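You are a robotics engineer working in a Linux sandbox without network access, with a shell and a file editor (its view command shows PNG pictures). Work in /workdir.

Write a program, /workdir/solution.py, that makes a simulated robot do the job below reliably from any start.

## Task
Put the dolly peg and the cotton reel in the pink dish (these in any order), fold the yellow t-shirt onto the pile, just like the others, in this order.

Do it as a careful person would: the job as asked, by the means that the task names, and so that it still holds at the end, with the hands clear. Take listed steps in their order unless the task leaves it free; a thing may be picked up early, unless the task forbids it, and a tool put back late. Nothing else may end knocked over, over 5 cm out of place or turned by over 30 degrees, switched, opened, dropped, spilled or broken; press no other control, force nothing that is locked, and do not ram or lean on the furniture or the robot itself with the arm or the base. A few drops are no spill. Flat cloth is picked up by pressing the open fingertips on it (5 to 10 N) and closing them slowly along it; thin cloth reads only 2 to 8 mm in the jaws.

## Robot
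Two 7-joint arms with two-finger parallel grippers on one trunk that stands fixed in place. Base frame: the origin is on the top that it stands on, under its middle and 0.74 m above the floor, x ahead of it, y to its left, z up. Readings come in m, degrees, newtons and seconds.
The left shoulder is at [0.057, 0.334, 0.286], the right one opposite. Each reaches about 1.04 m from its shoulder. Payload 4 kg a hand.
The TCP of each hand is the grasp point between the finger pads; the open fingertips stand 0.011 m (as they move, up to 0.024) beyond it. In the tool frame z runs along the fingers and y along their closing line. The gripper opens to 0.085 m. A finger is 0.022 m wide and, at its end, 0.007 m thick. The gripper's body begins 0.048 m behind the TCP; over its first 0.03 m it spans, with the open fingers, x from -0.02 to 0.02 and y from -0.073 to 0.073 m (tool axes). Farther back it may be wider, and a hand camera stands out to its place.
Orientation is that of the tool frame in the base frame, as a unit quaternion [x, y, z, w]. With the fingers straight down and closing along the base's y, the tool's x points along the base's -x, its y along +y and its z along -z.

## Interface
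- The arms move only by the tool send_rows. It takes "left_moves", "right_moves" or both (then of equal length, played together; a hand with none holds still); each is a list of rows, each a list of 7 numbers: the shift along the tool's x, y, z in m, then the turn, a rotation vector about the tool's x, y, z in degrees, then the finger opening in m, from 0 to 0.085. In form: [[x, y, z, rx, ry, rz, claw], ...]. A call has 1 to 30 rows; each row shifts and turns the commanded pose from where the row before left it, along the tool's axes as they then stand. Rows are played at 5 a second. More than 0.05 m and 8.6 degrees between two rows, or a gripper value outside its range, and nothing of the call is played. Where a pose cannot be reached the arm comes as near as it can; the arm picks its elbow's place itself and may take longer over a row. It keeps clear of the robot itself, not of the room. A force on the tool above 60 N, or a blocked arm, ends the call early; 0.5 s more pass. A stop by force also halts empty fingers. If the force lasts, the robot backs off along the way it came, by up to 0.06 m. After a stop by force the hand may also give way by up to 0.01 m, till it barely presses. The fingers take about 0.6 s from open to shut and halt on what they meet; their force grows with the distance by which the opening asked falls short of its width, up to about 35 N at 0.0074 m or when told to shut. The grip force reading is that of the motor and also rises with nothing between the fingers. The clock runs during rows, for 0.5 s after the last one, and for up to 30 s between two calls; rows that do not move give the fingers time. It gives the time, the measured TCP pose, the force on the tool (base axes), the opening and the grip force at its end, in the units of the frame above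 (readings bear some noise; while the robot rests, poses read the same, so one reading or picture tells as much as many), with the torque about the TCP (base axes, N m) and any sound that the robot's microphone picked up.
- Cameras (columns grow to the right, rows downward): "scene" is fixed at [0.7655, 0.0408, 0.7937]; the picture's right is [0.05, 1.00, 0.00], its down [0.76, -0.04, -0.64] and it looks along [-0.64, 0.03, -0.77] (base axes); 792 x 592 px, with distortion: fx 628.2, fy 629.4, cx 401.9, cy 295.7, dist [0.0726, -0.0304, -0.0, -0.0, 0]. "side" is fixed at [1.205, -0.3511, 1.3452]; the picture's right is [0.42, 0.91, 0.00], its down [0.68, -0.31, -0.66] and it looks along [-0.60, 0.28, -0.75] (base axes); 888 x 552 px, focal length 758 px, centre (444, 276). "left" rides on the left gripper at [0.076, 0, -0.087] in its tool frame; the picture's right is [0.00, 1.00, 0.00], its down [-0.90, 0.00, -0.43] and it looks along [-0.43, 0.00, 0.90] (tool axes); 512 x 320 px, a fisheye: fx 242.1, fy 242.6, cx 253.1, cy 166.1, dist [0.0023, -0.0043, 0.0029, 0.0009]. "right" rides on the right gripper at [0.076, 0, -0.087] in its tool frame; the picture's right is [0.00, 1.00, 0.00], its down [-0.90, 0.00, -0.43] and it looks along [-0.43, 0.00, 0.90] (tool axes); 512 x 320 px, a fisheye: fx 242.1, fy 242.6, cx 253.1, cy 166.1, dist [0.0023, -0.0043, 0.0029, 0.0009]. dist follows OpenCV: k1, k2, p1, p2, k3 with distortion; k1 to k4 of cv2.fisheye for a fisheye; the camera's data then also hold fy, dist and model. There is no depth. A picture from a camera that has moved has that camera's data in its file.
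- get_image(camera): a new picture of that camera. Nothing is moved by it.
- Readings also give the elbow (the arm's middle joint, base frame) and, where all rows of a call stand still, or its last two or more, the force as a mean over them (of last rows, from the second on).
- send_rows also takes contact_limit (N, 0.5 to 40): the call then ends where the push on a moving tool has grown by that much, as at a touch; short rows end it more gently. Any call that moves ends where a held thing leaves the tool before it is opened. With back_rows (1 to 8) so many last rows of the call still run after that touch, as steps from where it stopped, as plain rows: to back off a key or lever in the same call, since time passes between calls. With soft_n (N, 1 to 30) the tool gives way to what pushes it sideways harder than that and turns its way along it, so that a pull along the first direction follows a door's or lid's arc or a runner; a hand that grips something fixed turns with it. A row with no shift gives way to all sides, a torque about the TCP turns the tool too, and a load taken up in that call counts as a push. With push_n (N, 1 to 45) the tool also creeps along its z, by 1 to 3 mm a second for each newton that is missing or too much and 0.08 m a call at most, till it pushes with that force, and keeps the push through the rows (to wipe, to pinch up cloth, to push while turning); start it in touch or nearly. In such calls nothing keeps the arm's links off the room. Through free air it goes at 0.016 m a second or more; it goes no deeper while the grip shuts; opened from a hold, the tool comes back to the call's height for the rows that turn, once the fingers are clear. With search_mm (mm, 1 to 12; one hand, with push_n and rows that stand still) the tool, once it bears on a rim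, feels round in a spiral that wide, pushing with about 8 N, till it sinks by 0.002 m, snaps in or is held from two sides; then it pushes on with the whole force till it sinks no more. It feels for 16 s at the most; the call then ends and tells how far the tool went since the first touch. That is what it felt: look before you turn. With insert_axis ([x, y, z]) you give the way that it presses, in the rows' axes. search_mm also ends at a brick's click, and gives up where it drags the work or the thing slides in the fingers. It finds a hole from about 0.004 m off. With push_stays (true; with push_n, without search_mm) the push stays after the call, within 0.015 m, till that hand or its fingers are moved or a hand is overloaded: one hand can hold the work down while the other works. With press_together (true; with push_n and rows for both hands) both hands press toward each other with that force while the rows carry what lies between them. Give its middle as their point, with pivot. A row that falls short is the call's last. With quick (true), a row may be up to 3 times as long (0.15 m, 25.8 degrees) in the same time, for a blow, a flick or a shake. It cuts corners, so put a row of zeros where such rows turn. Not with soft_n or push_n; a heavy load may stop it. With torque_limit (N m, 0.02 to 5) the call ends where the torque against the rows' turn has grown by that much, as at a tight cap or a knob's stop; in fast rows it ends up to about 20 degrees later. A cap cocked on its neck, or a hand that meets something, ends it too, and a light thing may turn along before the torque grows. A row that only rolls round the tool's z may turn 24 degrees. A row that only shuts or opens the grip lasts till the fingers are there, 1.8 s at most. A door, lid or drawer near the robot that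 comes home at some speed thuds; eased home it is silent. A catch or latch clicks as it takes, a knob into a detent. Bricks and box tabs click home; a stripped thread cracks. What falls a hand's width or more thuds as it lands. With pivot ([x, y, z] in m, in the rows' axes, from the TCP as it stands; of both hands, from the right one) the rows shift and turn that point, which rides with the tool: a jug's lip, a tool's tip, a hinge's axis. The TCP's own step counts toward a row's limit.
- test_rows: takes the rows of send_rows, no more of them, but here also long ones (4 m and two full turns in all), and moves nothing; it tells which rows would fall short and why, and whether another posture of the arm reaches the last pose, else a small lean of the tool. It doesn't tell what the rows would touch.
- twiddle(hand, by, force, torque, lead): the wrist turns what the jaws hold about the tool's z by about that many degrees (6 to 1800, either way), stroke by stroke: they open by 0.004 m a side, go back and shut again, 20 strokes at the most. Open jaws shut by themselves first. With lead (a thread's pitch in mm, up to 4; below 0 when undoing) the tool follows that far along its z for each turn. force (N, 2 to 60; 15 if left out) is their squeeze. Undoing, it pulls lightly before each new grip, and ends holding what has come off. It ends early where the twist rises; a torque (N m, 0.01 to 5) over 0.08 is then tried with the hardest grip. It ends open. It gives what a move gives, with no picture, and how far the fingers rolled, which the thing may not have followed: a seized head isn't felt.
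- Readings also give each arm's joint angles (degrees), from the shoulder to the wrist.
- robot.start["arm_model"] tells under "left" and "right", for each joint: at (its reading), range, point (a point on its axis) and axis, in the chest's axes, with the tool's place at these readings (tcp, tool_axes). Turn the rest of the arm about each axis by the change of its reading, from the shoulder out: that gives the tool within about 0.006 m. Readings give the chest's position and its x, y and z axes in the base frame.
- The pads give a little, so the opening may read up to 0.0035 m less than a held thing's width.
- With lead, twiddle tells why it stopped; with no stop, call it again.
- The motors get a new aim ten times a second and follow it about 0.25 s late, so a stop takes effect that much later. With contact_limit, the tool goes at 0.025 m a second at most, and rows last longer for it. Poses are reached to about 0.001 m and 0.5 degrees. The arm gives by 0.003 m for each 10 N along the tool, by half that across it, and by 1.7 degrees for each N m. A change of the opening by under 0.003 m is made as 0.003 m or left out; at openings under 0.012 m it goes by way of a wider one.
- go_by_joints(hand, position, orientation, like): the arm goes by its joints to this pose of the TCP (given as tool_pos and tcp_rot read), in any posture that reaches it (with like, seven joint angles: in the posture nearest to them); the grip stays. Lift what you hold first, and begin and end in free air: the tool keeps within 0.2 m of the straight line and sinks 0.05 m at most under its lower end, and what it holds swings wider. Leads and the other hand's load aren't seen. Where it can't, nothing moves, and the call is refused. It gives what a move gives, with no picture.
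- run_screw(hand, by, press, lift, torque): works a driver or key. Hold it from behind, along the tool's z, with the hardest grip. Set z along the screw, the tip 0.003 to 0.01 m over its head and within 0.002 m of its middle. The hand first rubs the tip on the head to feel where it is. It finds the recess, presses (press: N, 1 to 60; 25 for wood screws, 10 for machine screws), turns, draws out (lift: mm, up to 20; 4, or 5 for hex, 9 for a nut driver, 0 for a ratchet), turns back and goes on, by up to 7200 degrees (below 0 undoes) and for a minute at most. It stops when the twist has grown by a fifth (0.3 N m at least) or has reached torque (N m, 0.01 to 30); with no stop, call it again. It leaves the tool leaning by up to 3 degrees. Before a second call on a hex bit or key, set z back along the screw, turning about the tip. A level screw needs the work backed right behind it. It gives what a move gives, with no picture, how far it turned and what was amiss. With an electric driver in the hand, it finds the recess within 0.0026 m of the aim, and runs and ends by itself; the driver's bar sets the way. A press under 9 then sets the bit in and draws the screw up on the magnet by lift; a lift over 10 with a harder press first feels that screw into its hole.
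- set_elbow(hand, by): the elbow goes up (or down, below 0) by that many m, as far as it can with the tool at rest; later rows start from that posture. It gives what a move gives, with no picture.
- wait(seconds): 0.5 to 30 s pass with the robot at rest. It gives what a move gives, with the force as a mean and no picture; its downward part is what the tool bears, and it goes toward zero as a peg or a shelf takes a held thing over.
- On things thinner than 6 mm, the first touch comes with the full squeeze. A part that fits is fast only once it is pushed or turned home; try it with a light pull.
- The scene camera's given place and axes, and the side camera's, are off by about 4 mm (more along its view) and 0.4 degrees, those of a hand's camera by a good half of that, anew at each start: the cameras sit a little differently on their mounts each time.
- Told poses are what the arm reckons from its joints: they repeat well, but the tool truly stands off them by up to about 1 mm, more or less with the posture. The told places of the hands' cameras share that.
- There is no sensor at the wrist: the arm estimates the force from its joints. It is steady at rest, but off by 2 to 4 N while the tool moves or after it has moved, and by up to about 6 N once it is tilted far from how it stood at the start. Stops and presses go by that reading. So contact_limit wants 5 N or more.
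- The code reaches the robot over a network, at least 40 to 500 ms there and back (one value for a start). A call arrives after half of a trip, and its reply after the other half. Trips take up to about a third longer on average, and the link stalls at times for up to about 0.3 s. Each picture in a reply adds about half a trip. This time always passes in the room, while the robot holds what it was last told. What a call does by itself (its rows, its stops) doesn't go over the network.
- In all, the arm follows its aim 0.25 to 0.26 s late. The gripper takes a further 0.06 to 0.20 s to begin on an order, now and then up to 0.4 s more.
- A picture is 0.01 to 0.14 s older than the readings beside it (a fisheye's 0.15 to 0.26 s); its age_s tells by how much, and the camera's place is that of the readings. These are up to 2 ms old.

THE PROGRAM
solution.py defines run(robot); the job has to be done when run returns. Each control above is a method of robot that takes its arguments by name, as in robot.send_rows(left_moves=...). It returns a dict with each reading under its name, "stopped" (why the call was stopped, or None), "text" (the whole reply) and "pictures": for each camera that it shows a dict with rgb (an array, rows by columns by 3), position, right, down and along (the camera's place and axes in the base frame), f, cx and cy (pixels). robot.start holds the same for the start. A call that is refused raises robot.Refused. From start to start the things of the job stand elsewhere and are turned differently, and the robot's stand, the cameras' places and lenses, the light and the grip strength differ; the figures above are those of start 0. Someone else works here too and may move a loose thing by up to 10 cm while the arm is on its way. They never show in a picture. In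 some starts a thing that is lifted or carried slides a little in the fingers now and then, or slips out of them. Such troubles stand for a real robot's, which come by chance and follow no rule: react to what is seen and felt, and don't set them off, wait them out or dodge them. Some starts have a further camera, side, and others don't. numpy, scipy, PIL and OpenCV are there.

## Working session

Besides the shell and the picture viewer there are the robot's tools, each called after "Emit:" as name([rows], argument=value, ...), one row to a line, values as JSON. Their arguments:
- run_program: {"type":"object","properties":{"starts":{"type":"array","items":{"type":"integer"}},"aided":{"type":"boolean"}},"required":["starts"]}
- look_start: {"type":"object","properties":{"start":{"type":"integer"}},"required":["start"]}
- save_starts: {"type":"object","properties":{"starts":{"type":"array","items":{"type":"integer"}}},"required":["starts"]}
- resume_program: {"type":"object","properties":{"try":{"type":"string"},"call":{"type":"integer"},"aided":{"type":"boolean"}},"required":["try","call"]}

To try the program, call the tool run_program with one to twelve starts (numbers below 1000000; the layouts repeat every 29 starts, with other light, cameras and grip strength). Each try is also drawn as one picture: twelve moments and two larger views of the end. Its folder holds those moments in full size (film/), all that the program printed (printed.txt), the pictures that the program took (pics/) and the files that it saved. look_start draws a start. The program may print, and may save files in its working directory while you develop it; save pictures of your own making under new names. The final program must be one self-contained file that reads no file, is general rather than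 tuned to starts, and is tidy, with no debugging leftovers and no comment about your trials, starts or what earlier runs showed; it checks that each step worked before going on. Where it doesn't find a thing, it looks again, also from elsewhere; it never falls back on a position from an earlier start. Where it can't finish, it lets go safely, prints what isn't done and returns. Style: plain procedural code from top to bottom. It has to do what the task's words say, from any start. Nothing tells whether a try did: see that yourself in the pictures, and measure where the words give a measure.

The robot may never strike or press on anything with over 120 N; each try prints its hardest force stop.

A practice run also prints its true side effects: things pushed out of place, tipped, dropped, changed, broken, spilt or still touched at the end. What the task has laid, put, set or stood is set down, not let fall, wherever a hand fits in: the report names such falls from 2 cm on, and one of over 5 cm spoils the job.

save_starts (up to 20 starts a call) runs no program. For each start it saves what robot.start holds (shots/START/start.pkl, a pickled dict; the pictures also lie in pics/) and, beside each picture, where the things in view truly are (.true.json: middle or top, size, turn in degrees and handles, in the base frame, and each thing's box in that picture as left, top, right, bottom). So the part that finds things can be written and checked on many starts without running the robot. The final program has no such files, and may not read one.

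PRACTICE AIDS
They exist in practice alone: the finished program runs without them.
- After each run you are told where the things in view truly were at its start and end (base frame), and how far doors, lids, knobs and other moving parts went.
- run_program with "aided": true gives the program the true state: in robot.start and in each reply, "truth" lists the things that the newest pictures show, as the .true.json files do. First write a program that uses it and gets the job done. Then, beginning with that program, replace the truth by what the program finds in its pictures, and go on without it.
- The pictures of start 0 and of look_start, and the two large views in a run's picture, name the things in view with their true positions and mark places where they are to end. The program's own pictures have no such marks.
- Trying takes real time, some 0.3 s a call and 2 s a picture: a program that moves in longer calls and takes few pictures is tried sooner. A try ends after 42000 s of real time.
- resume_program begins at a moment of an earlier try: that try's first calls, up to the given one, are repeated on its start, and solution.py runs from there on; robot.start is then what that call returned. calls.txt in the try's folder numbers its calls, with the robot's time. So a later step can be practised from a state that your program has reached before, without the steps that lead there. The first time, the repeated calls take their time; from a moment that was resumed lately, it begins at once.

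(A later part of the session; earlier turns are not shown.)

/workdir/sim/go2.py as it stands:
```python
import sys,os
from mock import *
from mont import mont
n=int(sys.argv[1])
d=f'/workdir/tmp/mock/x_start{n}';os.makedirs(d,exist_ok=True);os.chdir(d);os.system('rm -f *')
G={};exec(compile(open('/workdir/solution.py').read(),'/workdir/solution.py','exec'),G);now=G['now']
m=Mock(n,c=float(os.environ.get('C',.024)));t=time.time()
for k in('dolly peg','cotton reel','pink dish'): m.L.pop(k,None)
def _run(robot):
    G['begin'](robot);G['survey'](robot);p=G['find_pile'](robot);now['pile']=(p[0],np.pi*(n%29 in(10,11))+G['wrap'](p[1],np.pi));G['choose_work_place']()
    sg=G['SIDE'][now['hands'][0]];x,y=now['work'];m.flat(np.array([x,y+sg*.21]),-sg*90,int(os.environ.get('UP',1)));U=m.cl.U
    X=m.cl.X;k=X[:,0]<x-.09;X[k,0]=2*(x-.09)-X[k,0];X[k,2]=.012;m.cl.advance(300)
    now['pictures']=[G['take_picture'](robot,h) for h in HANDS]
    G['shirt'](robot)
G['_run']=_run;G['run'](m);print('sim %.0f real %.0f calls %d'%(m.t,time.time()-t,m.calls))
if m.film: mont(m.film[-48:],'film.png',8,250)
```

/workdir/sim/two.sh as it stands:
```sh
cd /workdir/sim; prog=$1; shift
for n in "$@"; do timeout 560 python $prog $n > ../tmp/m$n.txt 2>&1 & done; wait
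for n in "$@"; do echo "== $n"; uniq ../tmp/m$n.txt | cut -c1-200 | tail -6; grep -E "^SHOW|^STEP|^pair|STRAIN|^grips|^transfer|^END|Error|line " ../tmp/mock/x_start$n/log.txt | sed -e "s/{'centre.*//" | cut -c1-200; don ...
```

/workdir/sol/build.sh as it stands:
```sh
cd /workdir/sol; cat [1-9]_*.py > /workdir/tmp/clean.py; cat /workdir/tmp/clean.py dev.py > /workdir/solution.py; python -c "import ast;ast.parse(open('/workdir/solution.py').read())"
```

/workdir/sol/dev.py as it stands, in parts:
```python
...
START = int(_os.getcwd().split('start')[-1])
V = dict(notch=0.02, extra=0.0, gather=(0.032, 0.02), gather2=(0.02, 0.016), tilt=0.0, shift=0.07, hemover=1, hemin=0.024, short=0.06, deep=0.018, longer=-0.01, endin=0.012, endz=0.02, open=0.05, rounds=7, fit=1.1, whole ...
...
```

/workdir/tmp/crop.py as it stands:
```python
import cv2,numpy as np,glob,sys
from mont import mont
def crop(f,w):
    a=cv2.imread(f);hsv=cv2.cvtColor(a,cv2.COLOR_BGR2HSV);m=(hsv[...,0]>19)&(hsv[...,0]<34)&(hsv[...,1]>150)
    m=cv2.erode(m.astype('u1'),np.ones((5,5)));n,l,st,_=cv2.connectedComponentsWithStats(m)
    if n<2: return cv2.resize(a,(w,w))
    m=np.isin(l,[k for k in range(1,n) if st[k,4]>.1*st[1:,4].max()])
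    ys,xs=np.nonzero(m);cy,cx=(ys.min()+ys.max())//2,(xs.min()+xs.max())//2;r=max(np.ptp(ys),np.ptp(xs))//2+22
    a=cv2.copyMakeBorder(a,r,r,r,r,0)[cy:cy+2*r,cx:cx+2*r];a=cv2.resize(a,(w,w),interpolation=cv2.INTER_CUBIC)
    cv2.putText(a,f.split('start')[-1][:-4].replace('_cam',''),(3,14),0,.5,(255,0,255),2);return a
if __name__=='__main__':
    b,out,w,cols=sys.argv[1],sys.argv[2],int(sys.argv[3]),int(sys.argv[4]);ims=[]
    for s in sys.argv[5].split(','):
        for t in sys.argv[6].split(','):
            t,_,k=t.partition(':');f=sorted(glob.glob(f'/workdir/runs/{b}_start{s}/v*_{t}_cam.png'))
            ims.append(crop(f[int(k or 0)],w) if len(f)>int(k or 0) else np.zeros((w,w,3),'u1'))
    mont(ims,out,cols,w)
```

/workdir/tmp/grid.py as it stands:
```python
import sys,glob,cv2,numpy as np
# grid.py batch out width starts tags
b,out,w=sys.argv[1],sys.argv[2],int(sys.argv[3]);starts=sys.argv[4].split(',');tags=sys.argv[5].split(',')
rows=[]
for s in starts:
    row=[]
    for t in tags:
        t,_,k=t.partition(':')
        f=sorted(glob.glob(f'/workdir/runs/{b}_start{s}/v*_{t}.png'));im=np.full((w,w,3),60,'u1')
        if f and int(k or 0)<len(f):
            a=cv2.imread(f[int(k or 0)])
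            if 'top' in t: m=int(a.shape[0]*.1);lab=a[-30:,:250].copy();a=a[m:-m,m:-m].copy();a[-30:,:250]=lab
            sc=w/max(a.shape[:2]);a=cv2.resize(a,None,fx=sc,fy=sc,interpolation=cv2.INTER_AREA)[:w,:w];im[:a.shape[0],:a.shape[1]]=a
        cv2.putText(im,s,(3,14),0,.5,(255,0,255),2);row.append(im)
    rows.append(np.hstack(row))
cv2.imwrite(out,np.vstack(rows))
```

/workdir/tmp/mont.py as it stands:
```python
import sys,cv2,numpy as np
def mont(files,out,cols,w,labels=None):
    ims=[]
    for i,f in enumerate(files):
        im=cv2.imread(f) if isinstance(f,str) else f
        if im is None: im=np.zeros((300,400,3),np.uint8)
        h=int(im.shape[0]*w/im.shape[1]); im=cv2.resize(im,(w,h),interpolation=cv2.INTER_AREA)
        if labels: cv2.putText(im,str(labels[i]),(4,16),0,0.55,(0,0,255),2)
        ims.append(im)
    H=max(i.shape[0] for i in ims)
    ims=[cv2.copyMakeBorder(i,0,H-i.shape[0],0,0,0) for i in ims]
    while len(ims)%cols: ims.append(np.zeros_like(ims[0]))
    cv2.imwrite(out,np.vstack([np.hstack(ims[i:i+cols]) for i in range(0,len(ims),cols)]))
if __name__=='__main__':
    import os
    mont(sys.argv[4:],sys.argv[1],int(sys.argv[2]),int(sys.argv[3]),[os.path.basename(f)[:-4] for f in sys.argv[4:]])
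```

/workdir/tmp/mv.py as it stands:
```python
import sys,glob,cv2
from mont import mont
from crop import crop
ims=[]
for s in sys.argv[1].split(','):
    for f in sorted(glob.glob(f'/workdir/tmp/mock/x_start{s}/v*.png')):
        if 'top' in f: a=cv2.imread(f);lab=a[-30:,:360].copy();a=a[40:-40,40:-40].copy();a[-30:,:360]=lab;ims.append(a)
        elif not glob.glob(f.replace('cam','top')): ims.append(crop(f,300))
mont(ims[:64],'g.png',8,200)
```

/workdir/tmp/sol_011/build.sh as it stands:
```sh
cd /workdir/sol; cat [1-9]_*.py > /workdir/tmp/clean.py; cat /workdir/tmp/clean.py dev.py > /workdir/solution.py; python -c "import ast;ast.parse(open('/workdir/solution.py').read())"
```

```bash
cd /workdir/tmp; python mv.py 0,2; ls mock/x_start0
```

```text
film.png
log.txt
pic001_left.png
pic002_right.png
pic003_left.png
pic004_right.png
pic005_left.png
pic006_left.png
pic007_right.png
pic008_left.png
pic009_side.png
pic010_side.png
pic011_side.png
pic012_left.png
pic013_left.png
pic014_side.png
pic015_right.png
pic016_right.png
pic017_side.png
pic018_left.png
pic019_left.png
pic020_side.png
pic021_side.png
pic022_left.png
pic023_left.png
pic024_side.png
state_004.json
state_005.json
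state_007.json
state_008.json
state_011.json
state_012.json
state_013.json
state_015.json
state_016.json
state_020.json
state_022.json
state_027.json
state_029.json
state_030.json
state_037.json
state_039.json
state_040.json
state_047.json
state_049.json
state_050.json
state_055.json
state_060.json
state_062.json
state_063.json
v01_look_cam.png
v01_look_top.png
v02_hang_cam.png
v03_laid_cam.png
v04_look_cam.png
v04_look_top.png
v05_strip_cam.png
v05_strip_top.png
v06_packet_cam.png
v06_packet_top.png
v07_over_cam.png
v08_end_cam.png
v08_end_top.png
```

View /workdir/tmp/g.png

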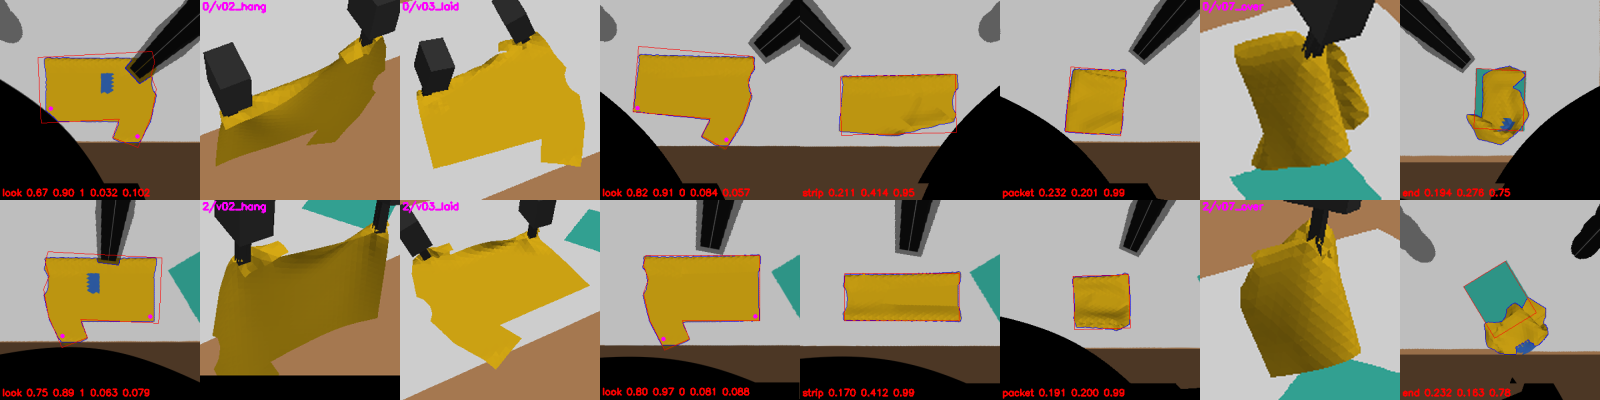

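```bash
cd /workdir; cat > sol/variants.py <<'E'
V.update(limit=8800, edge=(0.032, 0.035), whole=0.8)
V.update({0: dict(), 1: dict(extra=0.015, hemover=0), 2: dict(deep=0.03, open=0.07), 3: dict(extra=0.015), 5: dict(hemover=0, deep=0.03, open=0.07), 6: dict(extra=0.015, deep=0.03, open=0.07),
          7: dict(hemover=0), 9: dict(extra=0.015), 10: dict(hemover=0), 12: dict(deep=0.03, open=0.07), 13: dict(extra=0.015, hemover=0, deep=0.03, open=0.07), 22: dict()}.get(START % 29, {}))
E
sh sol/build.sh; sh sim/two.sh go2.py 10 13
```

```text
== 10
  !! overstretch 0.118 of 0.077
sim 93 real 15 calls 37
SHOW look 0.86 0.91 1 0.056 0.085 
pair 0.29 left [ 0.501  0.408  0.008  1.606 -0.     0.   ] -> [0.3   0.413 0.018 1.571] right [ 0.406  0.105  0.008  1.606 -0.     0.   ] -> [0.213 0.111 0.018 1.571]
grips [0.204 0.088 0.117 0.39 ] goal (array([0.27 , 0.501]), -1.5707963267948966)
SHOW hang 
SHOW laid 
SHOW look 0.89 0.98 0 0.085 0.091 
pair 0.09 left [ 0.505  0.404  0.008 -1.603 -0.    -0.   ] -> [ 0.293  0.413  0.018 -1.603] right [0.394 0.086 0.008 1.538 0.    0.   ] -> [0.379 0.089 0.018 1.538]
STEP fold_sides True
SHOW strip 0.174 0.411 0.99 
pair 2.34 left [ 0.385  0.467  0.012  1.565 -0.004 -0.698] -> [0.379 0.125 0.028 1.565] right [0.267 0.469 0.012 1.565 0.003 0.558] -> [0.261 0.125 0.028 1.565]
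STEP fold_in_half True
SHOW packet 0.285 0.193 0.90 
transfer 0.07
SHOW over 
STEP put_on_pile True
SHOW end 0.242 0.197 0.81 
END [-0.015  0.041] 16.392484664917014
== 13
  !! overstretch 0.294 of 0.256
  !! overstretch 0.293 of 0.256
  !! overstretch 0.294 of 0.256
  !! overstretch 0.291 of 0.256
  !! overstretch 0.294 of 0.256
sim 92 real 15 calls 38
SHOW look 0.70 0.88 1 0.090 0.026 
pair 0.12 left [ 0.484  0.02   0.008  1.623 -0.     0.   ] -> [0.286 0.043 0.018 1.571] right [ 0.404 -0.25   0.008  1.623 -0.     0.   ] -> [ 0.213 -0.242  0.018  1.571]
grips [0.19  0.1   0.117 0.385] goal (array([0.27 , 0.143]), -1.5707963267948966)
SHOW hang 
SHOW laid 
SHOW look 0.81 0.96 0 0.098 0.078 
pair 0.06 left [0.494 0.042 0.008 1.549 0.    0.   ] -> [0.308 0.048 0.018 1.549] right [ 0.389 -0.281  0.008  1.549  0.     0.   ] -> [ 0.395 -0.279  0.018  1.549]
STEP fold_sides True
SHOW strip 0.171 0.416 0.98 
pair 0.27 left [ 0.385  0.106  0.012  0.019 -0.209 -0.004] -> [ 0.388 -0.236  0.028  0.019] right [ 0.27   0.11   0.012  3.16  -0.    -0.   ] -> [ 0.273 -0.239  0.028  3.16 ]
STEP fold_in_half True
SHOW packet 0.285 0.205 0.86 
transfer 0.08
SHOW over 
STEP put_on_pile True
SHOW end 0.238 0.176 0.86 
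END [-0.003  0.089] 12.011420249938961
```

```bash
cd /workdir; cat > sol/variants.py <<'E'
V.update(limit=8800, edge=(0.032, 0.035), whole=0.8)
V.update({0: dict(), 1: dict(extra=0.015, hemover=0), 2: dict(deep=0.03, open=0.07), 3: dict(extra=0.015), 5: dict(deep=0.03, open=0.07), 6: dict(extra=0.015, deep=0.03, open=0.07),
          7: dict(hemover=0), 9: dict(extra=0.015), 10: dict(hemover=0), 12: dict(deep=0.03, open=0.07), 13: dict(extra=0.015, deep=0.03, open=0.07), 22: dict()}.get(START % 29, {}))
E
sh sol/build.sh
```

```text
(no output)
```

Emit:
run_program(starts=[0,1,2,3,5,6,7,9,10,12,13,22], aided=true)

```text
start 0: the program ran to its end; ended at 345 s after 161 calls; force stops 0; side effects: none; picture: runs/012_start0/film.png
truly, at the start (base frame, m): dolly peg middle [0.262, 0.011, 0.008], turned -147.0 degrees; dolly dish top [0.196, -0.175, 0.004], turned 81.0 degrees; cotton reel middle [0.456, -0.14, 0.021], turned 151.0 degrees; yellow t-shirt middle [0.195, 0.216, 0.03], its own corners (two of the hem, then the upper outer ends) [[0.231, 0.226, 0.002], [0.255, 0.173, 0.002], [0.25, 0.214, 0.023], [0.167, 0.197, 0.001]], the middle of its top edge [0.203, 0.144, 0.003], 21% lying open; pink dish middle [0.196, -0.175, 0.018], turned 81.0 degrees; folded teal t-shirt middle [0.263, 0.537, 0.031], turned 88.0 degrees; folded red t-shirt middle [0.264, 0.548, 0.01], turned 85.0 degrees
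truly, at the end (base frame, m): dolly peg middle [0.227, -0.392, 0.012], turned 168.0 degrees; dolly dish top [0.224, -0.375, 0.004], turned 79.0 degrees; cotton reel middle [0.204, -0.35, 0.025], turned -154.0 degrees; yellow t-shirt middle [0.304, 0.07, 0.013], its own corners (two of the hem, then the upper outer ends) [[0.381, 0.122, 0.03], [0.272, 0.108, 0.02], [0.326, 0.139, 0.007], [0.356, 0.074, 0.021]], the middle of its top edge [0.311, 0.198, 0.002], 34% lying open; pink dish middle [0.224, -0.375, 0.018], turned 79.0 degrees
reel True peg True room True [ 0.22 -0.38] failed put_on_pile

start 1: the program ran to its end; ended at 332 s after 157 calls; force stops 1, the hardest at 98 N; side effects: none; picture: runs/012_start1/film.png
truly, at the start (base frame, m): dolly peg middle [0.364, 0.21, 0.008], turned 56.0 degrees; dolly dish top [0.239, -0.111, 0.004], turned -123.0 degrees; cotton reel middle [0.396, -0.108, 0.021], turned -3.0 degrees; yellow t-shirt middle [0.241, 0.323, 0.03], its own corners (two of the hem, then the upper outer ends) [[0.277, 0.321, 0.002], [0.284, 0.263, 0.002], [0.292, 0.304, 0.023], [0.208, 0.313, 0.001]], the middle of its top edge [0.226, 0.252, 0.003], 21% lying open; pink dish middle [0.239, -0.111, 0.018], turned -123.0 degrees
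truly, at the end (base frame, m): dolly peg middle [0.334, -0.334, 0.012], turned -3.0 degrees; dolly dish top [0.327, -0.323, 0.004], turned -93.0 degrees; cotton reel middle [0.302, -0.298, 0.025], turned 53.0 degrees; yellow t-shirt middle [0.305, 0.037, 0.008], its own corners (two of the hem, then the upper outer ends) [[0.202, -0.163, 0.019], [0.398, -0.167, 0.009], [0.517, 0.107, -0.031], [0.285, 0.137, 0.005]], the middle of its top edge [0.298, 0.206, 0.005], 68% lying open; pink dish middle [0.327, -0.323, 0.018], turned -93.0 degrees
reel True peg True room True [ 0.33 -0.32]                  ~~~~~~~~~~~~~~~^^^^^^^^^^^^^^^^^^^^^^^^^^^^^^^^^^^^^^^^^^^^^^^^^^^^^^^^^^^^^^^^^^^^^^^^^^^
  File "solution.py", line 1241, in call
    if _time.time() - _T0 > V.get('limit', 7000): raise TimeoutError
                                                  ^^^^^^^^^^^^^^^^^^
TimeoutError

start 2: the program ran to its end; ended at 354 s after 164 calls; force stops 0; side effects: child tee is still touched; picture: runs/012_start2/film.png
truly, at the start (base frame, m): dolly peg middle [0.332, -0.478, 0.008], turned -92.0 degrees; dolly dish top [0.116, -0.61, 0.004], turned 77.0 degrees; cotton reel middle [0.255, -0.532, 0.021], turned 122.0 degrees; yellow t-shirt middle [0.233, -0.248, 0.03], its own corners (two of the hem, then the upper outer ends) [[0.267, -0.262, 0.002], [0.254, -0.319, 0.002], [0.275, -0.283, 0.023], [0.199, -0.245, 0.001]], the middle of its top edge [0.195, -0.309, 0.003], 21% lying open; folded teal t-shirt middle [0.288, -0.005, 0.031], turned 121.0 degrees; folded red t-shirt middle [0.286, 0.006, 0.01], turned 118.0 degrees; pink dish middle [0.116, -0.61, 0.018], turned 77.0 degrees
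truly, at the end (base frame, m): dolly peg middle [0.129, -0.786, 0.012], turned -14.0 degrees; dolly dish top [0.123, -0.766, 0.004], turned 76.0 degrees; cotton reel middle [0.105, -0.746, 0.025], turned 47.0 degrees; yellow t-shirt middle [0.329, -0.472, 0.013], its own corners (two of the hem, then the upper outer ends) [[0.271, -0.52, 0.021], [0.336, -0.516, 0.019], [0.405, -0.543, 0.017], [0.344, -0.524, 0.005]], the middle of its top edge [0.349, -0.595, 0.002], 30% lying open; pink dish middle [0.123, -0.766, 0.018], turned 76.0 degrees
reel True peg True room True [ 0.12 -0.77]  note(robot.send_rows(**rows, **options))["stopped"]
                    ~~~~~~~~~~~~~~~^^^^^^^^^^^^^^^^^^^
  File "solution.py", line 1241, in call
    if _time.time() - _T0 > V.get('limit', 7000): raise TimeoutError
                                                  ^^^^^^^^^^^^^^^^^^
TimeoutError

start 3: the program ran to its end; ended at 459 s after 234 calls; force stops 0; side effects: child tee is still touched; picture: runs/012_start3/film.png
truly, at the start (base frame, m): dolly peg middle [0.228, -0.098, 0.008], turned -114.0 degrees; dolly dish top [0.008, -0.162, 0.004], turned 85.0 degrees; cotton reel middle [0.383, 0.076, 0.021], turned 2.0 degrees; yellow t-shirt middle [0.123, 0.164, 0.03], its own corners (two of the hem, then the upper outer ends) [[0.158, 0.177, 0.002], [0.187, 0.126, 0.002], [0.178, 0.167, 0.023], [0.097, 0.142, 0.001]], the middle of its top edge [0.138, 0.093, 0.003], 21% lying open
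truly, at the end (base frame, m): dolly peg middle [0.313, -0.384, 0.012], turned -64.0 degrees; dolly dish top [0.322, -0.37, 0.004], turned 25.0 degrees; cotton reel middle [0.066, 0.018, 0.016], turned 166.0 degrees; yellow t-shirt middle [0.194, -0.002, 0.012], its own corners (two of the hem, then the upper outer ends) [[0.141, -0.146, 0.003], [0.216, -0.136, 0.011], [0.2, 0.148, 0.01], [0.35, 0.067, 0.008]], the middle of its top edge [0.141, 0.169, 0.011], 37% lying open; pink dish middle [0.322, -0.37, 0.018], turned 25.0 degrees; folded teal t-shirt middle [0.14, 0.537, 0.031], turned 57.0 degrees; folded red t-shirt middle [0.148, 0.539, 0.01], turned 55.0 degrees
reel False peg True room True [ 0.32 -0.37]                  ~~~~~~~~~~~~~~~^^^^^^^^^^^^^^^^^^^^^^^^^^^^^^^^^^^^^^^^^^^^^^^^^^^^^^^^^^^^^^^^^^^^^^^^^^^
  File "solution.py", line 1241, in call
    if _time.time() - _T0 > V.get('limit', 7000): raise TimeoutError
                                                  ^^^^^^^^^^^^^^^^^^
TimeoutError

start 5: the program ran to its end; ended at 325 s after 165 calls; force stops 0; side effects: child tee is still touched; picture: runs/012_start5/film.png
truly, at the start (base frame, m): dolly peg middle [0.273, -0.037, 0.008], turned -178.0 degrees; dolly dish top [0.184, -0.187, 0.004], turned 55.0 degrees; cotton reel middle [0.198, 0.028, 0.021], turned 69.0 degrees; yellow t-shirt middle [0.16, 0.196, 0.03], its own corners (two of the hem, then the upper outer ends) [[0.195, 0.206, 0.002], [0.221, 0.153, 0.002], [0.215, 0.194, 0.023], [0.132, 0.176, 0.001]], the middle of its top edge [0.169, 0.124, 0.003], 21% lying open; folded teal t-shirt middle [0.294, 0.516, 0.031], turned 76.0 degrees; folded red t-shirt middle [0.298, 0.526, 0.01], turned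 74.0 degrees; pink dish middle [0.184, -0.187, 0.018], turned 55.0 degrees
truly, at the end (base frame, m): dolly peg middle [0.3, -0.396, 0.012], turned -169.0 degrees; dolly dish top [0.299, -0.374, 0.004], turned 83.0 degrees; cotton reel middle [0.271, -0.377, 0.025], turned 97.0 degrees; yellow t-shirt middle [0.302, 0.044, 0.005], its own corners (two of the hem, then the upper outer ends) [[0.441, -0.187, 0.007], [0.21, -0.168, 0.033], [0.22, 0.163, 0.006], [0.509, 0.149, -0.025]], the middle of its top edge [0.287, 0.239, 0.002], 78% lying open; pink dish middle [0.299, -0.374, 0.018], turned 83.0 degrees; folded teal t-shirt middle [0.294, 0.516, 0.031], turned 76.0 degrees; folded red t-shirt middle [0.298, 0.526, 0.01], turned 74.0 degrees
reel True peg True room True [ 0.3  -0.37]  note(robot.send_rows(**rows, **options))["stopped"]
                    ~~~~~~~~~~~~~~~^^^^^^^^^^^^^^^^^^^
  File "solution.py", line 1241, in call
    if _time.time() - _T0 > V.get('limit', 7000): raise TimeoutError
                                                  ^^^^^^^^^^^^^^^^^^
TimeoutError

start 6: the program ran to its end; ended at 353 s after 150 calls; force stops 0; side effects: child tee is still touched; picture: runs/012_start6/film.png
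truly, at the start (base frame, m): dolly peg middle [0.35, -0.181, 0.008], turned -3.0 degrees; dolly dish top [0.173, -0.025, 0.004], turned 75.0 degrees; cotton reel middle [0.337, -0.053, 0.021], turned -52.0 degrees; yellow t-shirt middle [0.229, 0.139, 0.03], its own corners (two of the hem, then the upper outer ends) [[0.262, 0.155, 0.002], [0.296, 0.107, 0.002], [0.284, 0.147, 0.023], [0.205, 0.115, 0.001]], the middle of its top edge [0.25, 0.07, 0.003], 21% lying open; pink dish middle [0.173, -0.025, 0.018], turned 75.0 degrees; folded teal t-shirt middle [0.258, 0.537, 0.031], turned 96.0 degrees
truly, at the end (base frame, m): dolly peg middle [0.365, -0.362, 0.012], turned 10.0 degrees; dolly dish top [0.352, -0.346, 0.004], turned 102.0 degrees; cotton reel middle [0.324, -0.329, 0.025], turned 18.0 degrees; yellow t-shirt middle [0.593, 0.035, 0.087], its own corners (two of the hem, then the upper outer ends) [[0.591, -0.169, -0.053], [0.618, -0.112, 0.169], [0.609, 0.113, 0.282], [0.589, 0.087, -0.145]], the middle of its top edge [0.584, 0.2, 0.078], 16% lying open; pink dish middle [0.352, -0.346, 0.018], turned 102.0 degrees
reel True peg True room True [ 0.35 -0.35] res'][best[1]]; cv2.imwrite(name + '_cam.png', p['rgb'][..., ::-1])
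        ~~~~~~~~~~~~~~~^^^^^^^^^^^^^^^^
  File "solution.py", line 1241, in call
    if _time.time() - _T0 > V.get('limit', 7000): raise TimeoutError
                                                  ^^^^^^^^^^^^^^^^^^
TimeoutError

start 7: the program ran to its end; ended at 324 s after 151 calls; force stops 0; side effects: dolly peg was let fall 3 cm into its place; picture: runs/012_start7/film.png
truly, at the start (base frame, m): dolly peg middle [0.385, -0.119, 0.008], turned 137.0 degrees; dolly dish top [0.232, -0.152, 0.004], turned -23.0 degrees; cotton reel middle [0.438, -0.032, 0.021], turned 32.0 degrees; yellow t-shirt middle [0.272, 0.126, 0.03], its own corners (two of the hem, then the upper outer ends) [[0.306, 0.114, 0.002], [0.297, 0.056, 0.002], [0.316, 0.093, 0.023], [0.237, 0.125, 0.001]], the middle of its top edge [0.238, 0.062, 0.003], 21% lying open; pink dish middle [0.232, -0.152, 0.018], turned -23.0 degrees; folded teal t-shirt middle [0.316, 0.405, 0.031], turned 83.0 degrees; folded red t-shirt middle [0.318, 0.419, 0.01], turned 80.0 degrees
truly, at the end (base frame, m): dolly peg middle [0.28, -0.395, 0.012], turned -124.0 degrees; dolly dish top [0.302, -0.391, 0.004], turned -28.0 degrees; cotton reel middle [0.318, -0.399, 0.025], turned 48.0 degrees; yellow t-shirt middle [0.317, 0.028, 0.008], its own corners (two of the hem, then the upper outer ends) [[0.416, -0.208, 0.008], [0.274, -0.159, 0.017], [0.348, 0.16, 0.008], [0.365, 0.124, 0.026]], the middle of its top edge [0.333, 0.217, 0.002], 55% lying open; folded teal t-shirt middle [0.316, 0.405, 0.031], turned 83.0 degrees; folded red t-shirt middle [0.318, 0.419, 0.01], turned 80.0 degrees
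reel True peg True room True [ 0.3  -0.39] failed fold_in_half

start 9: the program ran to its end; ended at 348 s after 155 calls; force stops 0; side effects: child tee is still touched; picture: runs/012_start9/film.png
truly, at the start (base frame, m): dolly peg middle [0.377, -0.073, 0.008], turned 111.0 degrees; dolly dish top [0.249, -0.108, 0.004], turned -176.0 degrees; cotton reel middle [0.417, 0.034, 0.021], turned -26.0 degrees; yellow t-shirt middle [0.222, 0.185, 0.03], its own corners (two of the hem, then the upper outer ends) [[0.256, 0.171, 0.002], [0.243, 0.114, 0.002], [0.264, 0.15, 0.023], [0.188, 0.187, 0.001]], the middle of its top edge [0.185, 0.123, 0.003], 21% lying open; pink dish middle [0.249, -0.108, 0.018], turned -176.0 degrees; folded teal t-shirt middle [0.268, 0.395, 0.031], turned 106.0 degrees; folded red t-shirt middle [0.265, 0.398, 0.01], turned 104.0 degrees
truly, at the end (base frame, m): dolly peg middle [0.234, -0.407, 0.012], turned 92.0 degrees; dolly dish top [0.253, -0.396, 0.004], turned -178.0 degrees; cotton reel middle [0.278, -0.369, 0.025], turned -26.0 degrees; yellow t-shirt middle [0.335, 0.083, 0.027], its own corners (two of the hem, then the upper outer ends) [[0.277, -0.123, 0.105], [0.498, -0.092, 0.012], [0.518, 0.134, -0.065], [0.166, 0.126, 0.113]], the middle of its top edge [0.349, 0.214, 0.015], 62% lying open; folded teal t-shirt middle [0.268, 0.395, 0.031], turned 106.0 degrees; folded red t-shirt middle [0.265, 0.398, 0.01], turned 104.0 degrees; pink dish middle [0.253, -0.396, 0.018], turned -178.0 degrees
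reel True peg True room True [ 0.25 -0.4 ]                  ~~~~~~~~~~~~~~~^^^^^^^^^^^^^^^^^^^^^^^^^^^^^^^^^^^^^^^^^^^^^^^^^^^^^^^^^^^^^^^^^^^^^^^^^^^
  File "solution.py", line 1241, in call
    if _time.time() - _T0 > V.get('limit', 7000): raise TimeoutError
                                                  ^^^^^^^^^^^^^^^^^^
TimeoutError

start 10: the program ran to its end; ended at 341 s after 144 calls; force stops 0; side effects: none; picture: runs/012_start10/film.png
truly, at the start (base frame, m): dolly peg middle [0.215, 0.386, 0.008], turned 4.0 degrees; dolly dish top [0.203, 0.555, 0.004], turned -119.0 degrees; cotton reel middle [0.02, 0.546, 0.021], turned -80.0 degrees; yellow t-shirt middle [0.207, 0.194, 0.03], its own corners (two of the hem, then the upper outer ends) [[0.171, 0.204, 0.002], [0.178, 0.262, 0.002], [0.161, 0.224, 0.023], [0.241, 0.196, 0.001]], the middle of its top edge [0.237, 0.26, 0.003], 21% lying open; folded teal t-shirt middle [0.224, -0.053, 0.031], turned -92.0 degrees; folded red t-shirt middle [0.223, -0.064, 0.01], turned -95.0 degrees; pink dish middle [0.203, 0.555, 0.018], turned -119.0 degrees
truly, at the end (base frame, m): dolly peg middle [0.2, 0.672, 0.012], turned -30.0 degrees; dolly dish top [0.201, 0.704, 0.004], turned -120.0 degrees; cotton reel middle [0.18, 0.725, 0.025], turned -77.0 degrees; yellow t-shirt middle [0.315, 0.302, 0.01], its own corners (two of the hem, then the upper outer ends) [[0.384, 0.089, 0.013], [0.282, 0.092, 0.01], [0.306, 0.413, 0.014], [0.318, 0.422, 0.025]], the middle of its top edge [0.294, 0.486, 0.002], 53% lying open; folded teal t-shirt middle [0.225, -0.054, 0.031], turned -93.0 degrees; folded red t-shirt middle [0.223, -0.064, 0.01], turned -95.0 degrees; pink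 dish middle [0.201, 0.704, 0.018], turned -120.0 degrees
reel True peg True room True [0.2 0.7]                  ~~~~~~~~~~~~~~~^^^^^^^^^^^^^^^^^^^^^^^^^^^^^^^^^^^^^^^^^^^^^^^^^^^^^^^^^^^^^^^^^^^^^^^^^^^
  File "solution.py", line 1241, in call
    if _time.time() - _T0 > V.get('limit', 7000): raise TimeoutError
                                                  ^^^^^^^^^^^^^^^^^^
TimeoutError

start 12: the program ran to its end; ended at 391 s after 234 calls; force stops 0; side effects: child tee is still touched; picture: runs/012_start12/film.png
truly, at the start (base frame, m): dolly peg middle [0.257, -0.032, 0.008], turned 54.0 degrees; dolly dish top [0.06, -0.143, 0.004], turned 75.0 degrees; cotton reel middle [0.403, 0.057, 0.021], turned 106.0 degrees; yellow t-shirt middle [0.261, 0.247, 0.03], its own corners (two of the hem, then the upper outer ends) [[0.297, 0.257, 0.002], [0.321, 0.204, 0.002], [0.316, 0.245, 0.023], [0.233, 0.228, 0.001]], the middle of its top edge [0.269, 0.176, 0.003], 21% lying open; folded teal t-shirt middle [0.259, 0.602, 0.031], turned 91.0 degrees; folded red t-shirt middle [0.259, 0.61, 0.01], turned 89.0 degrees
truly, at the end (base frame, m): dolly peg middle [0.294, -0.367, 0.012], turned 165.0 degrees; dolly dish top [0.299, -0.351, 0.004], turned 76.0 degrees; cotton reel middle [0.284, -0.32, 0.025], turned 144.0 degrees; yellow t-shirt middle [0.5, 0.031, 0.129], its own corners (two of the hem, then the upper outer ends) [[0.527, 0.184, -0.044], [0.511, -0.108, -0.074], [0.491, -0.154, 0.259], [0.49, 0.211, 0.247]], the middle of its top edge [0.424, 0.04, 0.149], 25% lying open; pink dish middle [0.299, -0.351, 0.018], turned 76.0 degrees
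reel True peg True room True [ 0.3  -0.35]                  ~~~~~~~~~~~~~~~^^^^^^^^^^^^^^^^^^^^^^^^^^^^^^^^^^^^^^^^^^^^^^^^^^^^^^^^^^^^^^^^^^^^^^^^^^^
  File "solution.py", line 1241, in call
    if _time.time() - _T0 > V.get('limit', 7000): raise TimeoutError
                                                  ^^^^^^^^^^^^^^^^^^
TimeoutError

start 13: the program ran to its end; ended at 333 s after 157 calls; force stops 0; side effects: child tee is still touched; picture: runs/012_start13/film.png
truly, at the start (base frame, m): dolly peg middle [0.356, -0.163, 0.008], turned -58.0 degrees; dolly dish top [0.225, -0.389, 0.004], turned 121.0 degrees; cotton reel middle [0.376, -0.356, 0.021], turned 53.0 degrees; yellow t-shirt middle [0.234, 0.029, 0.03], its own corners (two of the hem, then the upper outer ends) [[0.271, 0.026, 0.002], [0.276, -0.032, 0.002], [0.285, 0.009, 0.023], [0.201, 0.02, 0.001]], the middle of its top edge [0.218, -0.042, 0.003], 21% lying open; pink dish middle [0.225, -0.389, 0.018], turned 121.0 degrees
truly, at the end (base frame, m): dolly peg middle [0.211, -0.478, 0.012], turned 32.0 degrees; dolly dish top [0.223, -0.492, 0.004], turned 120.0 degrees; cotton reel middle [0.263, -0.497, 0.025], turned 23.0 degrees; yellow t-shirt middle [0.305, -0.268, 0.101], its own corners (two of the hem, then the upper outer ends) [[0.201, -0.292, 0.32], [0.256, -0.365, 0.055], [0.347, -0.255, 0.002], [0.278, -0.309, 0.039]], the middle of its top edge [0.406, -0.183, 0.008], 20% lying open; pink dish middle [0.223, -0.492, 0.018], turned 120.0 degrees
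reel True peg True room True [ 0.22 -0.49]  note(robot.send_rows(**rows, **options))["stopped"]
                    ~~~~~~~~~~~~~~~^^^^^^^^^^^^^^^^^^^
  File "solution.py", line 1241, in call
    if _time.time() - _T0 > V.get('limit', 7000): raise TimeoutError
                                                  ^^^^^^^^^^^^^^^^^^
TimeoutError

start 22: the program ran to its end; ended at 324 s after 160 calls; force stops 0; side effects: child tee is still touched; picture: runs/012_start22/film.png
truly, at the start (base frame, m): dolly peg middle [0.2, -0.17, 0.008], turned 52.0 degrees; dolly dish top [0.366, 0.003, 0.004], turned -108.0 degrees; cotton reel middle [0.384, -0.172, 0.021], turned -170.0 degrees; yellow t-shirt middle [0.264, 0.256, 0.03], its own corners (two of the hem, then the upper outer ends) [[0.301, 0.257, 0.002], [0.312, 0.2, 0.002], [0.317, 0.241, 0.023], [0.232, 0.244, 0.001]], the middle of its top edge [0.255, 0.184, 0.003], 21% lying open; pink dish middle [0.366, 0.003, 0.018], turned -108.0 degrees
truly, at the end (base frame, m): dolly peg middle [0.388, -0.373, 0.012], turned 11.0 degrees; dolly dish top [0.378, -0.354, 0.004], turned -78.0 degrees; cotton reel middle [0.351, -0.339, 0.025], turned -98.0 degrees; yellow t-shirt middle [0.288, 0.085, 0.006], its own corners (two of the hem, then the upper outer ends) [[0.216, -0.145, 0.008], [0.429, -0.13, 0.002], [0.495, 0.201, 0.008], [0.198, 0.21, 0.012]], the middle of its top edge [0.249, 0.28, 0.002], 75% lying open; pink dish middle [0.378, -0.354, 0.018], turned -78.0 degrees; folded teal t-shirt middle [0.317, 0.609, 0.031], turned 79.0 degrees
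reel True peg True room True [ 0.38 -0.36]                  ~~~~~~~~~~~~~~~^^^^^^^^^^^^^^^^^^^^^^^^^^^^^^^^^^^^^^^^^^^^^^^^^^^^^^^^^^^^^^^^^^^^^^^^^^^
  File "solution.py", line 1241, in call
    if _time.time() - _T0 > V.get('limit', 7000): raise TimeoutError
                                                  ^^^^^^^^^^^^^^^^^^
TimeoutError
```

```bash
cd /workdir/runs; for s in 0 1 2 3 5 6 7 9 10 12 13 22; do echo "== $s"; awk '/real=/{match($0,/t=[0-9.]+ real=[0-9]+/);t=substr($0,RSTART,RLENGTH)} /^SHOW|^STEP|^transfer|STOP|^END/{sub(/\{.centre.*/,"");print t, $0}' 012_start$s/log.txt | grep -v -E "SHOW (hang|laid)" | cut -c1-130; done
```

```text
== 0
t=0.0 real=547 SHOW look 0.53 0.28 0 0.000 0.000 
t=0.0 real=1487 SHOW trail 
t=0.0 real=2638 SHOW look 0.58 0.66 0 0.149 0.020 
t=0.0 real=3129 SHOW trail 
t=0.0 real=4241 SHOW look 0.67 0.66 1 0.243 -0.053 
t=0.0 real=5614 SHOW look 0.65 0.89 0 0.104 0.054 
t=290.6 real=6346 STEP fold_sides True
t=0.0 real=6375 SHOW strip 0.207 0.415 0.97 
t=323.7 real=7443 STEP fold_in_half True
t=0.0 real=7655 SHOW packet 0.205 0.225 0.99 
t=0.0 real=7655 transfer 0.12
t=341.9 real=7698 STEP put_on_pile False
t=0.0 real=7726 SHOW failed 
== 1
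t=0.0 real=465 SHOW look 0.50 0.34 0 0.000 0.000 
t=0.0 real=1397 SHOW trail 
t=0.0 real=2620 SHOW look 0.47 0.37 0 0.026 0.012 
t=0.0 real=3186 SHOW trail 
t=0.0 real=4590 SHOW look 0.68 0.74 1 0.188 -0.037 
t=0.0 real=5961 SHOW look 0.62 0.80 0 0.083 0.076 
t=254.6 real=6580       STOP stopped in row 8 (right hand): the force on the tool passed its limit at 98 N (the readings are from 
t=0.0 real=6798 SHOW look 0.54 0.74 0 0.015 0.077 
t=0.0 real=7966 SHOW look 0.65 0.57 0 -0.000 0.004 
t=0.0 real=8802 SHOW look 0.67 0.83 1 0.094 0.086 
== 2
t=0.0 real=422 SHOW look 0.52 0.43 0 0.000 0.000 
t=0.0 real=1145 SHOW trail 
t=0.0 real=2306 SHOW look 0.42 0.30 0 0.019 -0.009 
t=0.0 real=2842 SHOW trail 
t=0.0 real=3684 SHOW look 0.71 0.73 0 0.220 -0.044 
t=0.0 real=5875 SHOW look 0.56 0.84 1 0.055 0.141 
t=0.0 real=6906 SHOW look 0.74 0.80 1 0.026 0.077 
t=0.0 real=7938 SHOW look 0.57 0.86 0 0.108 0.121 
t=329.5 real=8287 STEP fold_sides True
t=0.0 real=8306 SHOW strip 0.189 0.414 1.00 
t=354.1 real=8916 STEP fold_in_half True
== 3
t=74.4 real=294       STOP stopped in row 1 (right hand): the force on the tool changed by as much as was asked; the commanded pos
t=228.4 real=889       STOP stopped in row 1 (right hand): the force on the tool changed by as much as was asked; the commanded po
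t=0.0 real=1056 SHOW look 0.51 0.29 0 0.000 0.000 
t=0.0 real=2032 SHOW trail 
t=0.0 real=3064 SHOW look 0.58 0.67 0 0.086 0.006 
t=0.0 real=4664 SHOW look 0.55 0.52 0 0.102 -0.047 
t=0.0 real=5473 SHOW trail 
t=0.0 real=6469 SHOW look 0.64 0.66 1 0.232 -0.051 
t=0.0 real=7815 SHOW look 0.64 0.62 0 0.134 -0.040 
== 5
t=85.0 real=339       STOP stopped in row 1 (right hand): the force on the tool changed by as much as was asked; the commanded pos
t=0.0 real=454 SHOW look 0.55 0.29 0 0.000 0.000 
t=0.0 real=1313 SHOW trail 
t=0.0 real=2573 SHOW look 0.51 0.45 0 0.084 -0.035 
t=0.0 real=3123 SHOW trail 
t=0.0 real=4154 SHOW look 0.64 0.56 0 0.159 -0.053 
t=0.0 real=5710 SHOW look 0.66 0.70 0 0.115 -0.018 
t=0.0 real=7333 SHOW look 0.63 0.56 1 -0.009 0.034 
t=0.0 real=8081 SHOW look 0.60 0.89 1 0.123 0.094 
== 6
t=0.0 real=549 SHOW look 0.51 0.28 0 0.000 0.000 
t=0.0 real=1889 SHOW trail 
t=0.0 real=3039 SHOW look 0.56 0.66 0 0.172 -0.027 
t=0.0 real=4527 SHOW look 0.57 0.63 0 0.075 0.032 
t=0.0 real=6303 SHOW look 0.58 0.65 0 0.094 0.038 
t=323.7 real=8157       STOP stopped in row 6 (right hand): the arm was blocked (upper arm on something outside); the commanded po
t=325.8 real=8165       STOP stopped in row 2 (right hand): the arm was blocked (upper arm on something outside); the commanded po
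t=327.9 real=8173       STOP stopped in row 2 (right hand): the arm was blocked (upper arm on something outside); the commanded po
t=0.0 real=8184 SHOW look 0.55 0.94 1 0.125 0.016 
== 7
t=102.4 real=401       STOP stopped in row 1 (right hand): the force on the tool changed by as much as was asked; the commanded po
t=0.0 real=542 SHOW look 0.47 0.36 0 0.000 0.000 
t=0.0 real=1420 SHOW trail 
t=0.0 real=2885 SHOW look 0.54 0.56 0 0.112 -0.014 
t=0.0 real=3632 SHOW trail 
t=0.0 real=4959 SHOW look 0.71 0.59 1 0.219 -0.067 
t=0.0 real=6252 SHOW look 0.66 0.88 0 0.102 0.061 
t=297.3 real=7168 STEP fold_sides True
t=0.0 real=7212 SHOW strip 0.198 0.409 0.95 
t=318.9 real=7748 STEP fold_in_half False
t=0.0 real=7868 SHOW failed 
== 9
t=0.0 real=518 SHOW look 0.46 0.33 0 0.000 0.000 
t=0.0 real=1507 SHOW trail 
t=0.0 real=2848 SHOW look 0.54 0.72 0 0.123 -0.008 
t=0.0 real=4147 SHOW look 0.59 0.65 0 0.073 0.038 
t=0.0 real=6589 SHOW look 0.60 0.67 0 0.128 0.017 
t=0.0 real=8034 SHOW look 0.58 0.59 0 0.044 0.027 
== 10
t=0.0 real=468 SHOW look 0.45 0.35 0 0.000 0.000 
t=0.0 real=1318 SHOW trail 
t=0.0 real=2744 SHOW look 0.58 0.37 0 0.037 -0.018 
t=0.0 real=3514 SHOW trail 
t=0.0 real=4637 SHOW look 0.71 0.68 1 0.190 -0.041 
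t=0.0 real=6184 SHOW look 0.75 0.84 0 0.121 0.040 
t=0.0 real=7433 SHOW look 0.80 0.85 1 0.076 0.099 
t=0.0 real=8272 SHOW look 0.64 0.85 0 0.072 0.111 
t=341.2 real=8817 STEP fold_sides True
== 12
t=134.3 real=532       STOP stopped in row 1 (right hand): the force on the tool changed by as much as was asked; the commanded po
t=140.6 real=556       STOP stopped in row 3 (right hand): the arm was blocked (forearm on something outside); the commanded pose 
t=145.3 real=572       STOP stopped in row 16 (right hand): the arm was blocked (upper arm on something outside); the commanded po
t=0.0 real=680 SHOW look 0.50 0.29 0 0.000 0.000 
t=0.0 real=1551 SHOW trail 
t=0.0 real=2590 SHOW look 0.59 0.62 0 0.082 -0.002 
t=248.1 real=4157       STOP stopped in row 6 (right hand): the arm was blocked (forearm on something outside); the commanded pose
t=249.2 real=4163       STOP stopped in row 3 (right hand): the arm was blocked (upper arm on something outside); the commanded po
t=250.3 real=4169       STOP stopped in row 2 (right hand): the arm was blocked (upper arm on something outside); the commanded po
t=0.0 real=4176 SHOW look 0.52 0.52 0 0.021 0.005 
t=252.3 real=4181       STOP stopped in row 2 (right hand): the arm was blocked (upper arm on something outside); the commanded po
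t=0.0 real=5405 SHOW trail 
t=270.0 real=5501       STOP stopped in row 2 (right hand): the arm was blocked (upper arm on something outside); the commanded po
t=275.0 real=5889       STOP stopped in row 1 (left hand): the arm was blocked (arm near the other arm); the commanded pose is now
t=278.7 real=6029       STOP stopped in row 2 (right hand): the arm was blocked (upper arm on something outside); the commanded po
t=279.7 real=6035       STOP stopped in row 2 (right hand): the arm was blocked (upper arm on something outside); the commanded po
t=280.8 real=6041       STOP stopped in row 2 (right hand): the arm was blocked (upper arm on something outside); the commanded po
t=0.0 real=6048 SHOW look 0.46 0.37 0 0.000 0.000 
t=282.7 real=6052       STOP stopped in row 2 (right hand): the arm was blocked (upper arm on something outside); the commanded po
t=301.2 real=6938       STOP stopped in row 3 (right hand): the arm was blocked (forearm on something outside); the commanded pose
t=0.0 real=6948 SHOW trail 
t=305.4 real=7199       STOP stopped in row 12 (right hand): the arm was blocked (arm near the robot's body); the commanded pose i
t=318.0 real=7675       STOP stopped in row 10 (right hand): the arm was blocked (forearm on something outside); the commanded pos
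t=0.0 real=7682 SHOW look 0.50 0.46 0 0.053 -0.019 
t=320.9 real=7689       STOP stopped in row 2 (right hand): the arm was blocked (forearm on something outside); the commanded pose
t=345.4 real=7777       STOP stopped in row 12 (right hand): the arm was blocked (forearm on something outside); the commanded pos
t=0.0 real=7811 SHOW look 0.50 0.39 0 0.054 -0.020 
t=0.0 real=8193 SHOW trail 
== 13
t=76.8 real=313       STOP stopped in row 1 (right hand): the force on the tool changed by as much as was asked; the commanded pos
t=0.0 real=432 SHOW look 0.54 0.32 0 0.000 0.000 
t=0.0 real=1090 SHOW trail 
t=0.0 real=2245 SHOW look 0.53 0.60 0 0.127 -0.037 
t=0.0 real=3595 SHOW look 0.59 0.53 0 0.054 -0.004 
t=0.0 real=4746 SHOW trail 
t=0.0 real=6063 SHOW look 0.72 0.60 0 0.138 -0.050 
t=0.0 real=7409 SHOW look 0.71 0.85 0 0.099 0.045 
t=282.9 real=7930       STOP stopped in row 5 (left hand): the held thing left the tool; the commanded pose is now the measured on
t=0.0 real=8123 SHOW look 0.49 0.33 0 0.066 -0.028 
t=0.0 real=8759 SHOW trail 
== 22
t=0.0 real=427 SHOW look 0.45 0.33 0 0.000 0.000 
t=0.0 real=1570 SHOW trail 
t=0.0 real=2767 SHOW look 0.70 0.56 0 0.087 -0.034 
t=0.0 real=4050 SHOW look 0.61 0.65 0 0.088 -0.003 
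t=0.0 real=4996 SHOW trail 
t=0.0 real=6259 SHOW look 0.60 0.64 0 0.214 0.045 
t=0.0 real=7591 SHOW look 0.56 0.75 0 0.148 0.090 
```

```bash
cd /workdir/tmp; python grid.py 012 g.png 230 0,1,2,3,5,6 look_top:1,look_top:2,look_top:3,look_top:4,look_top:5,strip_top,packet_top; python grid.py 012 g2.png 230 7,9,10,12,13,22 look_top:1,look_top:2,look_top:3,look_top:4,look_top:5,strip_top,packet_top
```

```text
(no output)
```

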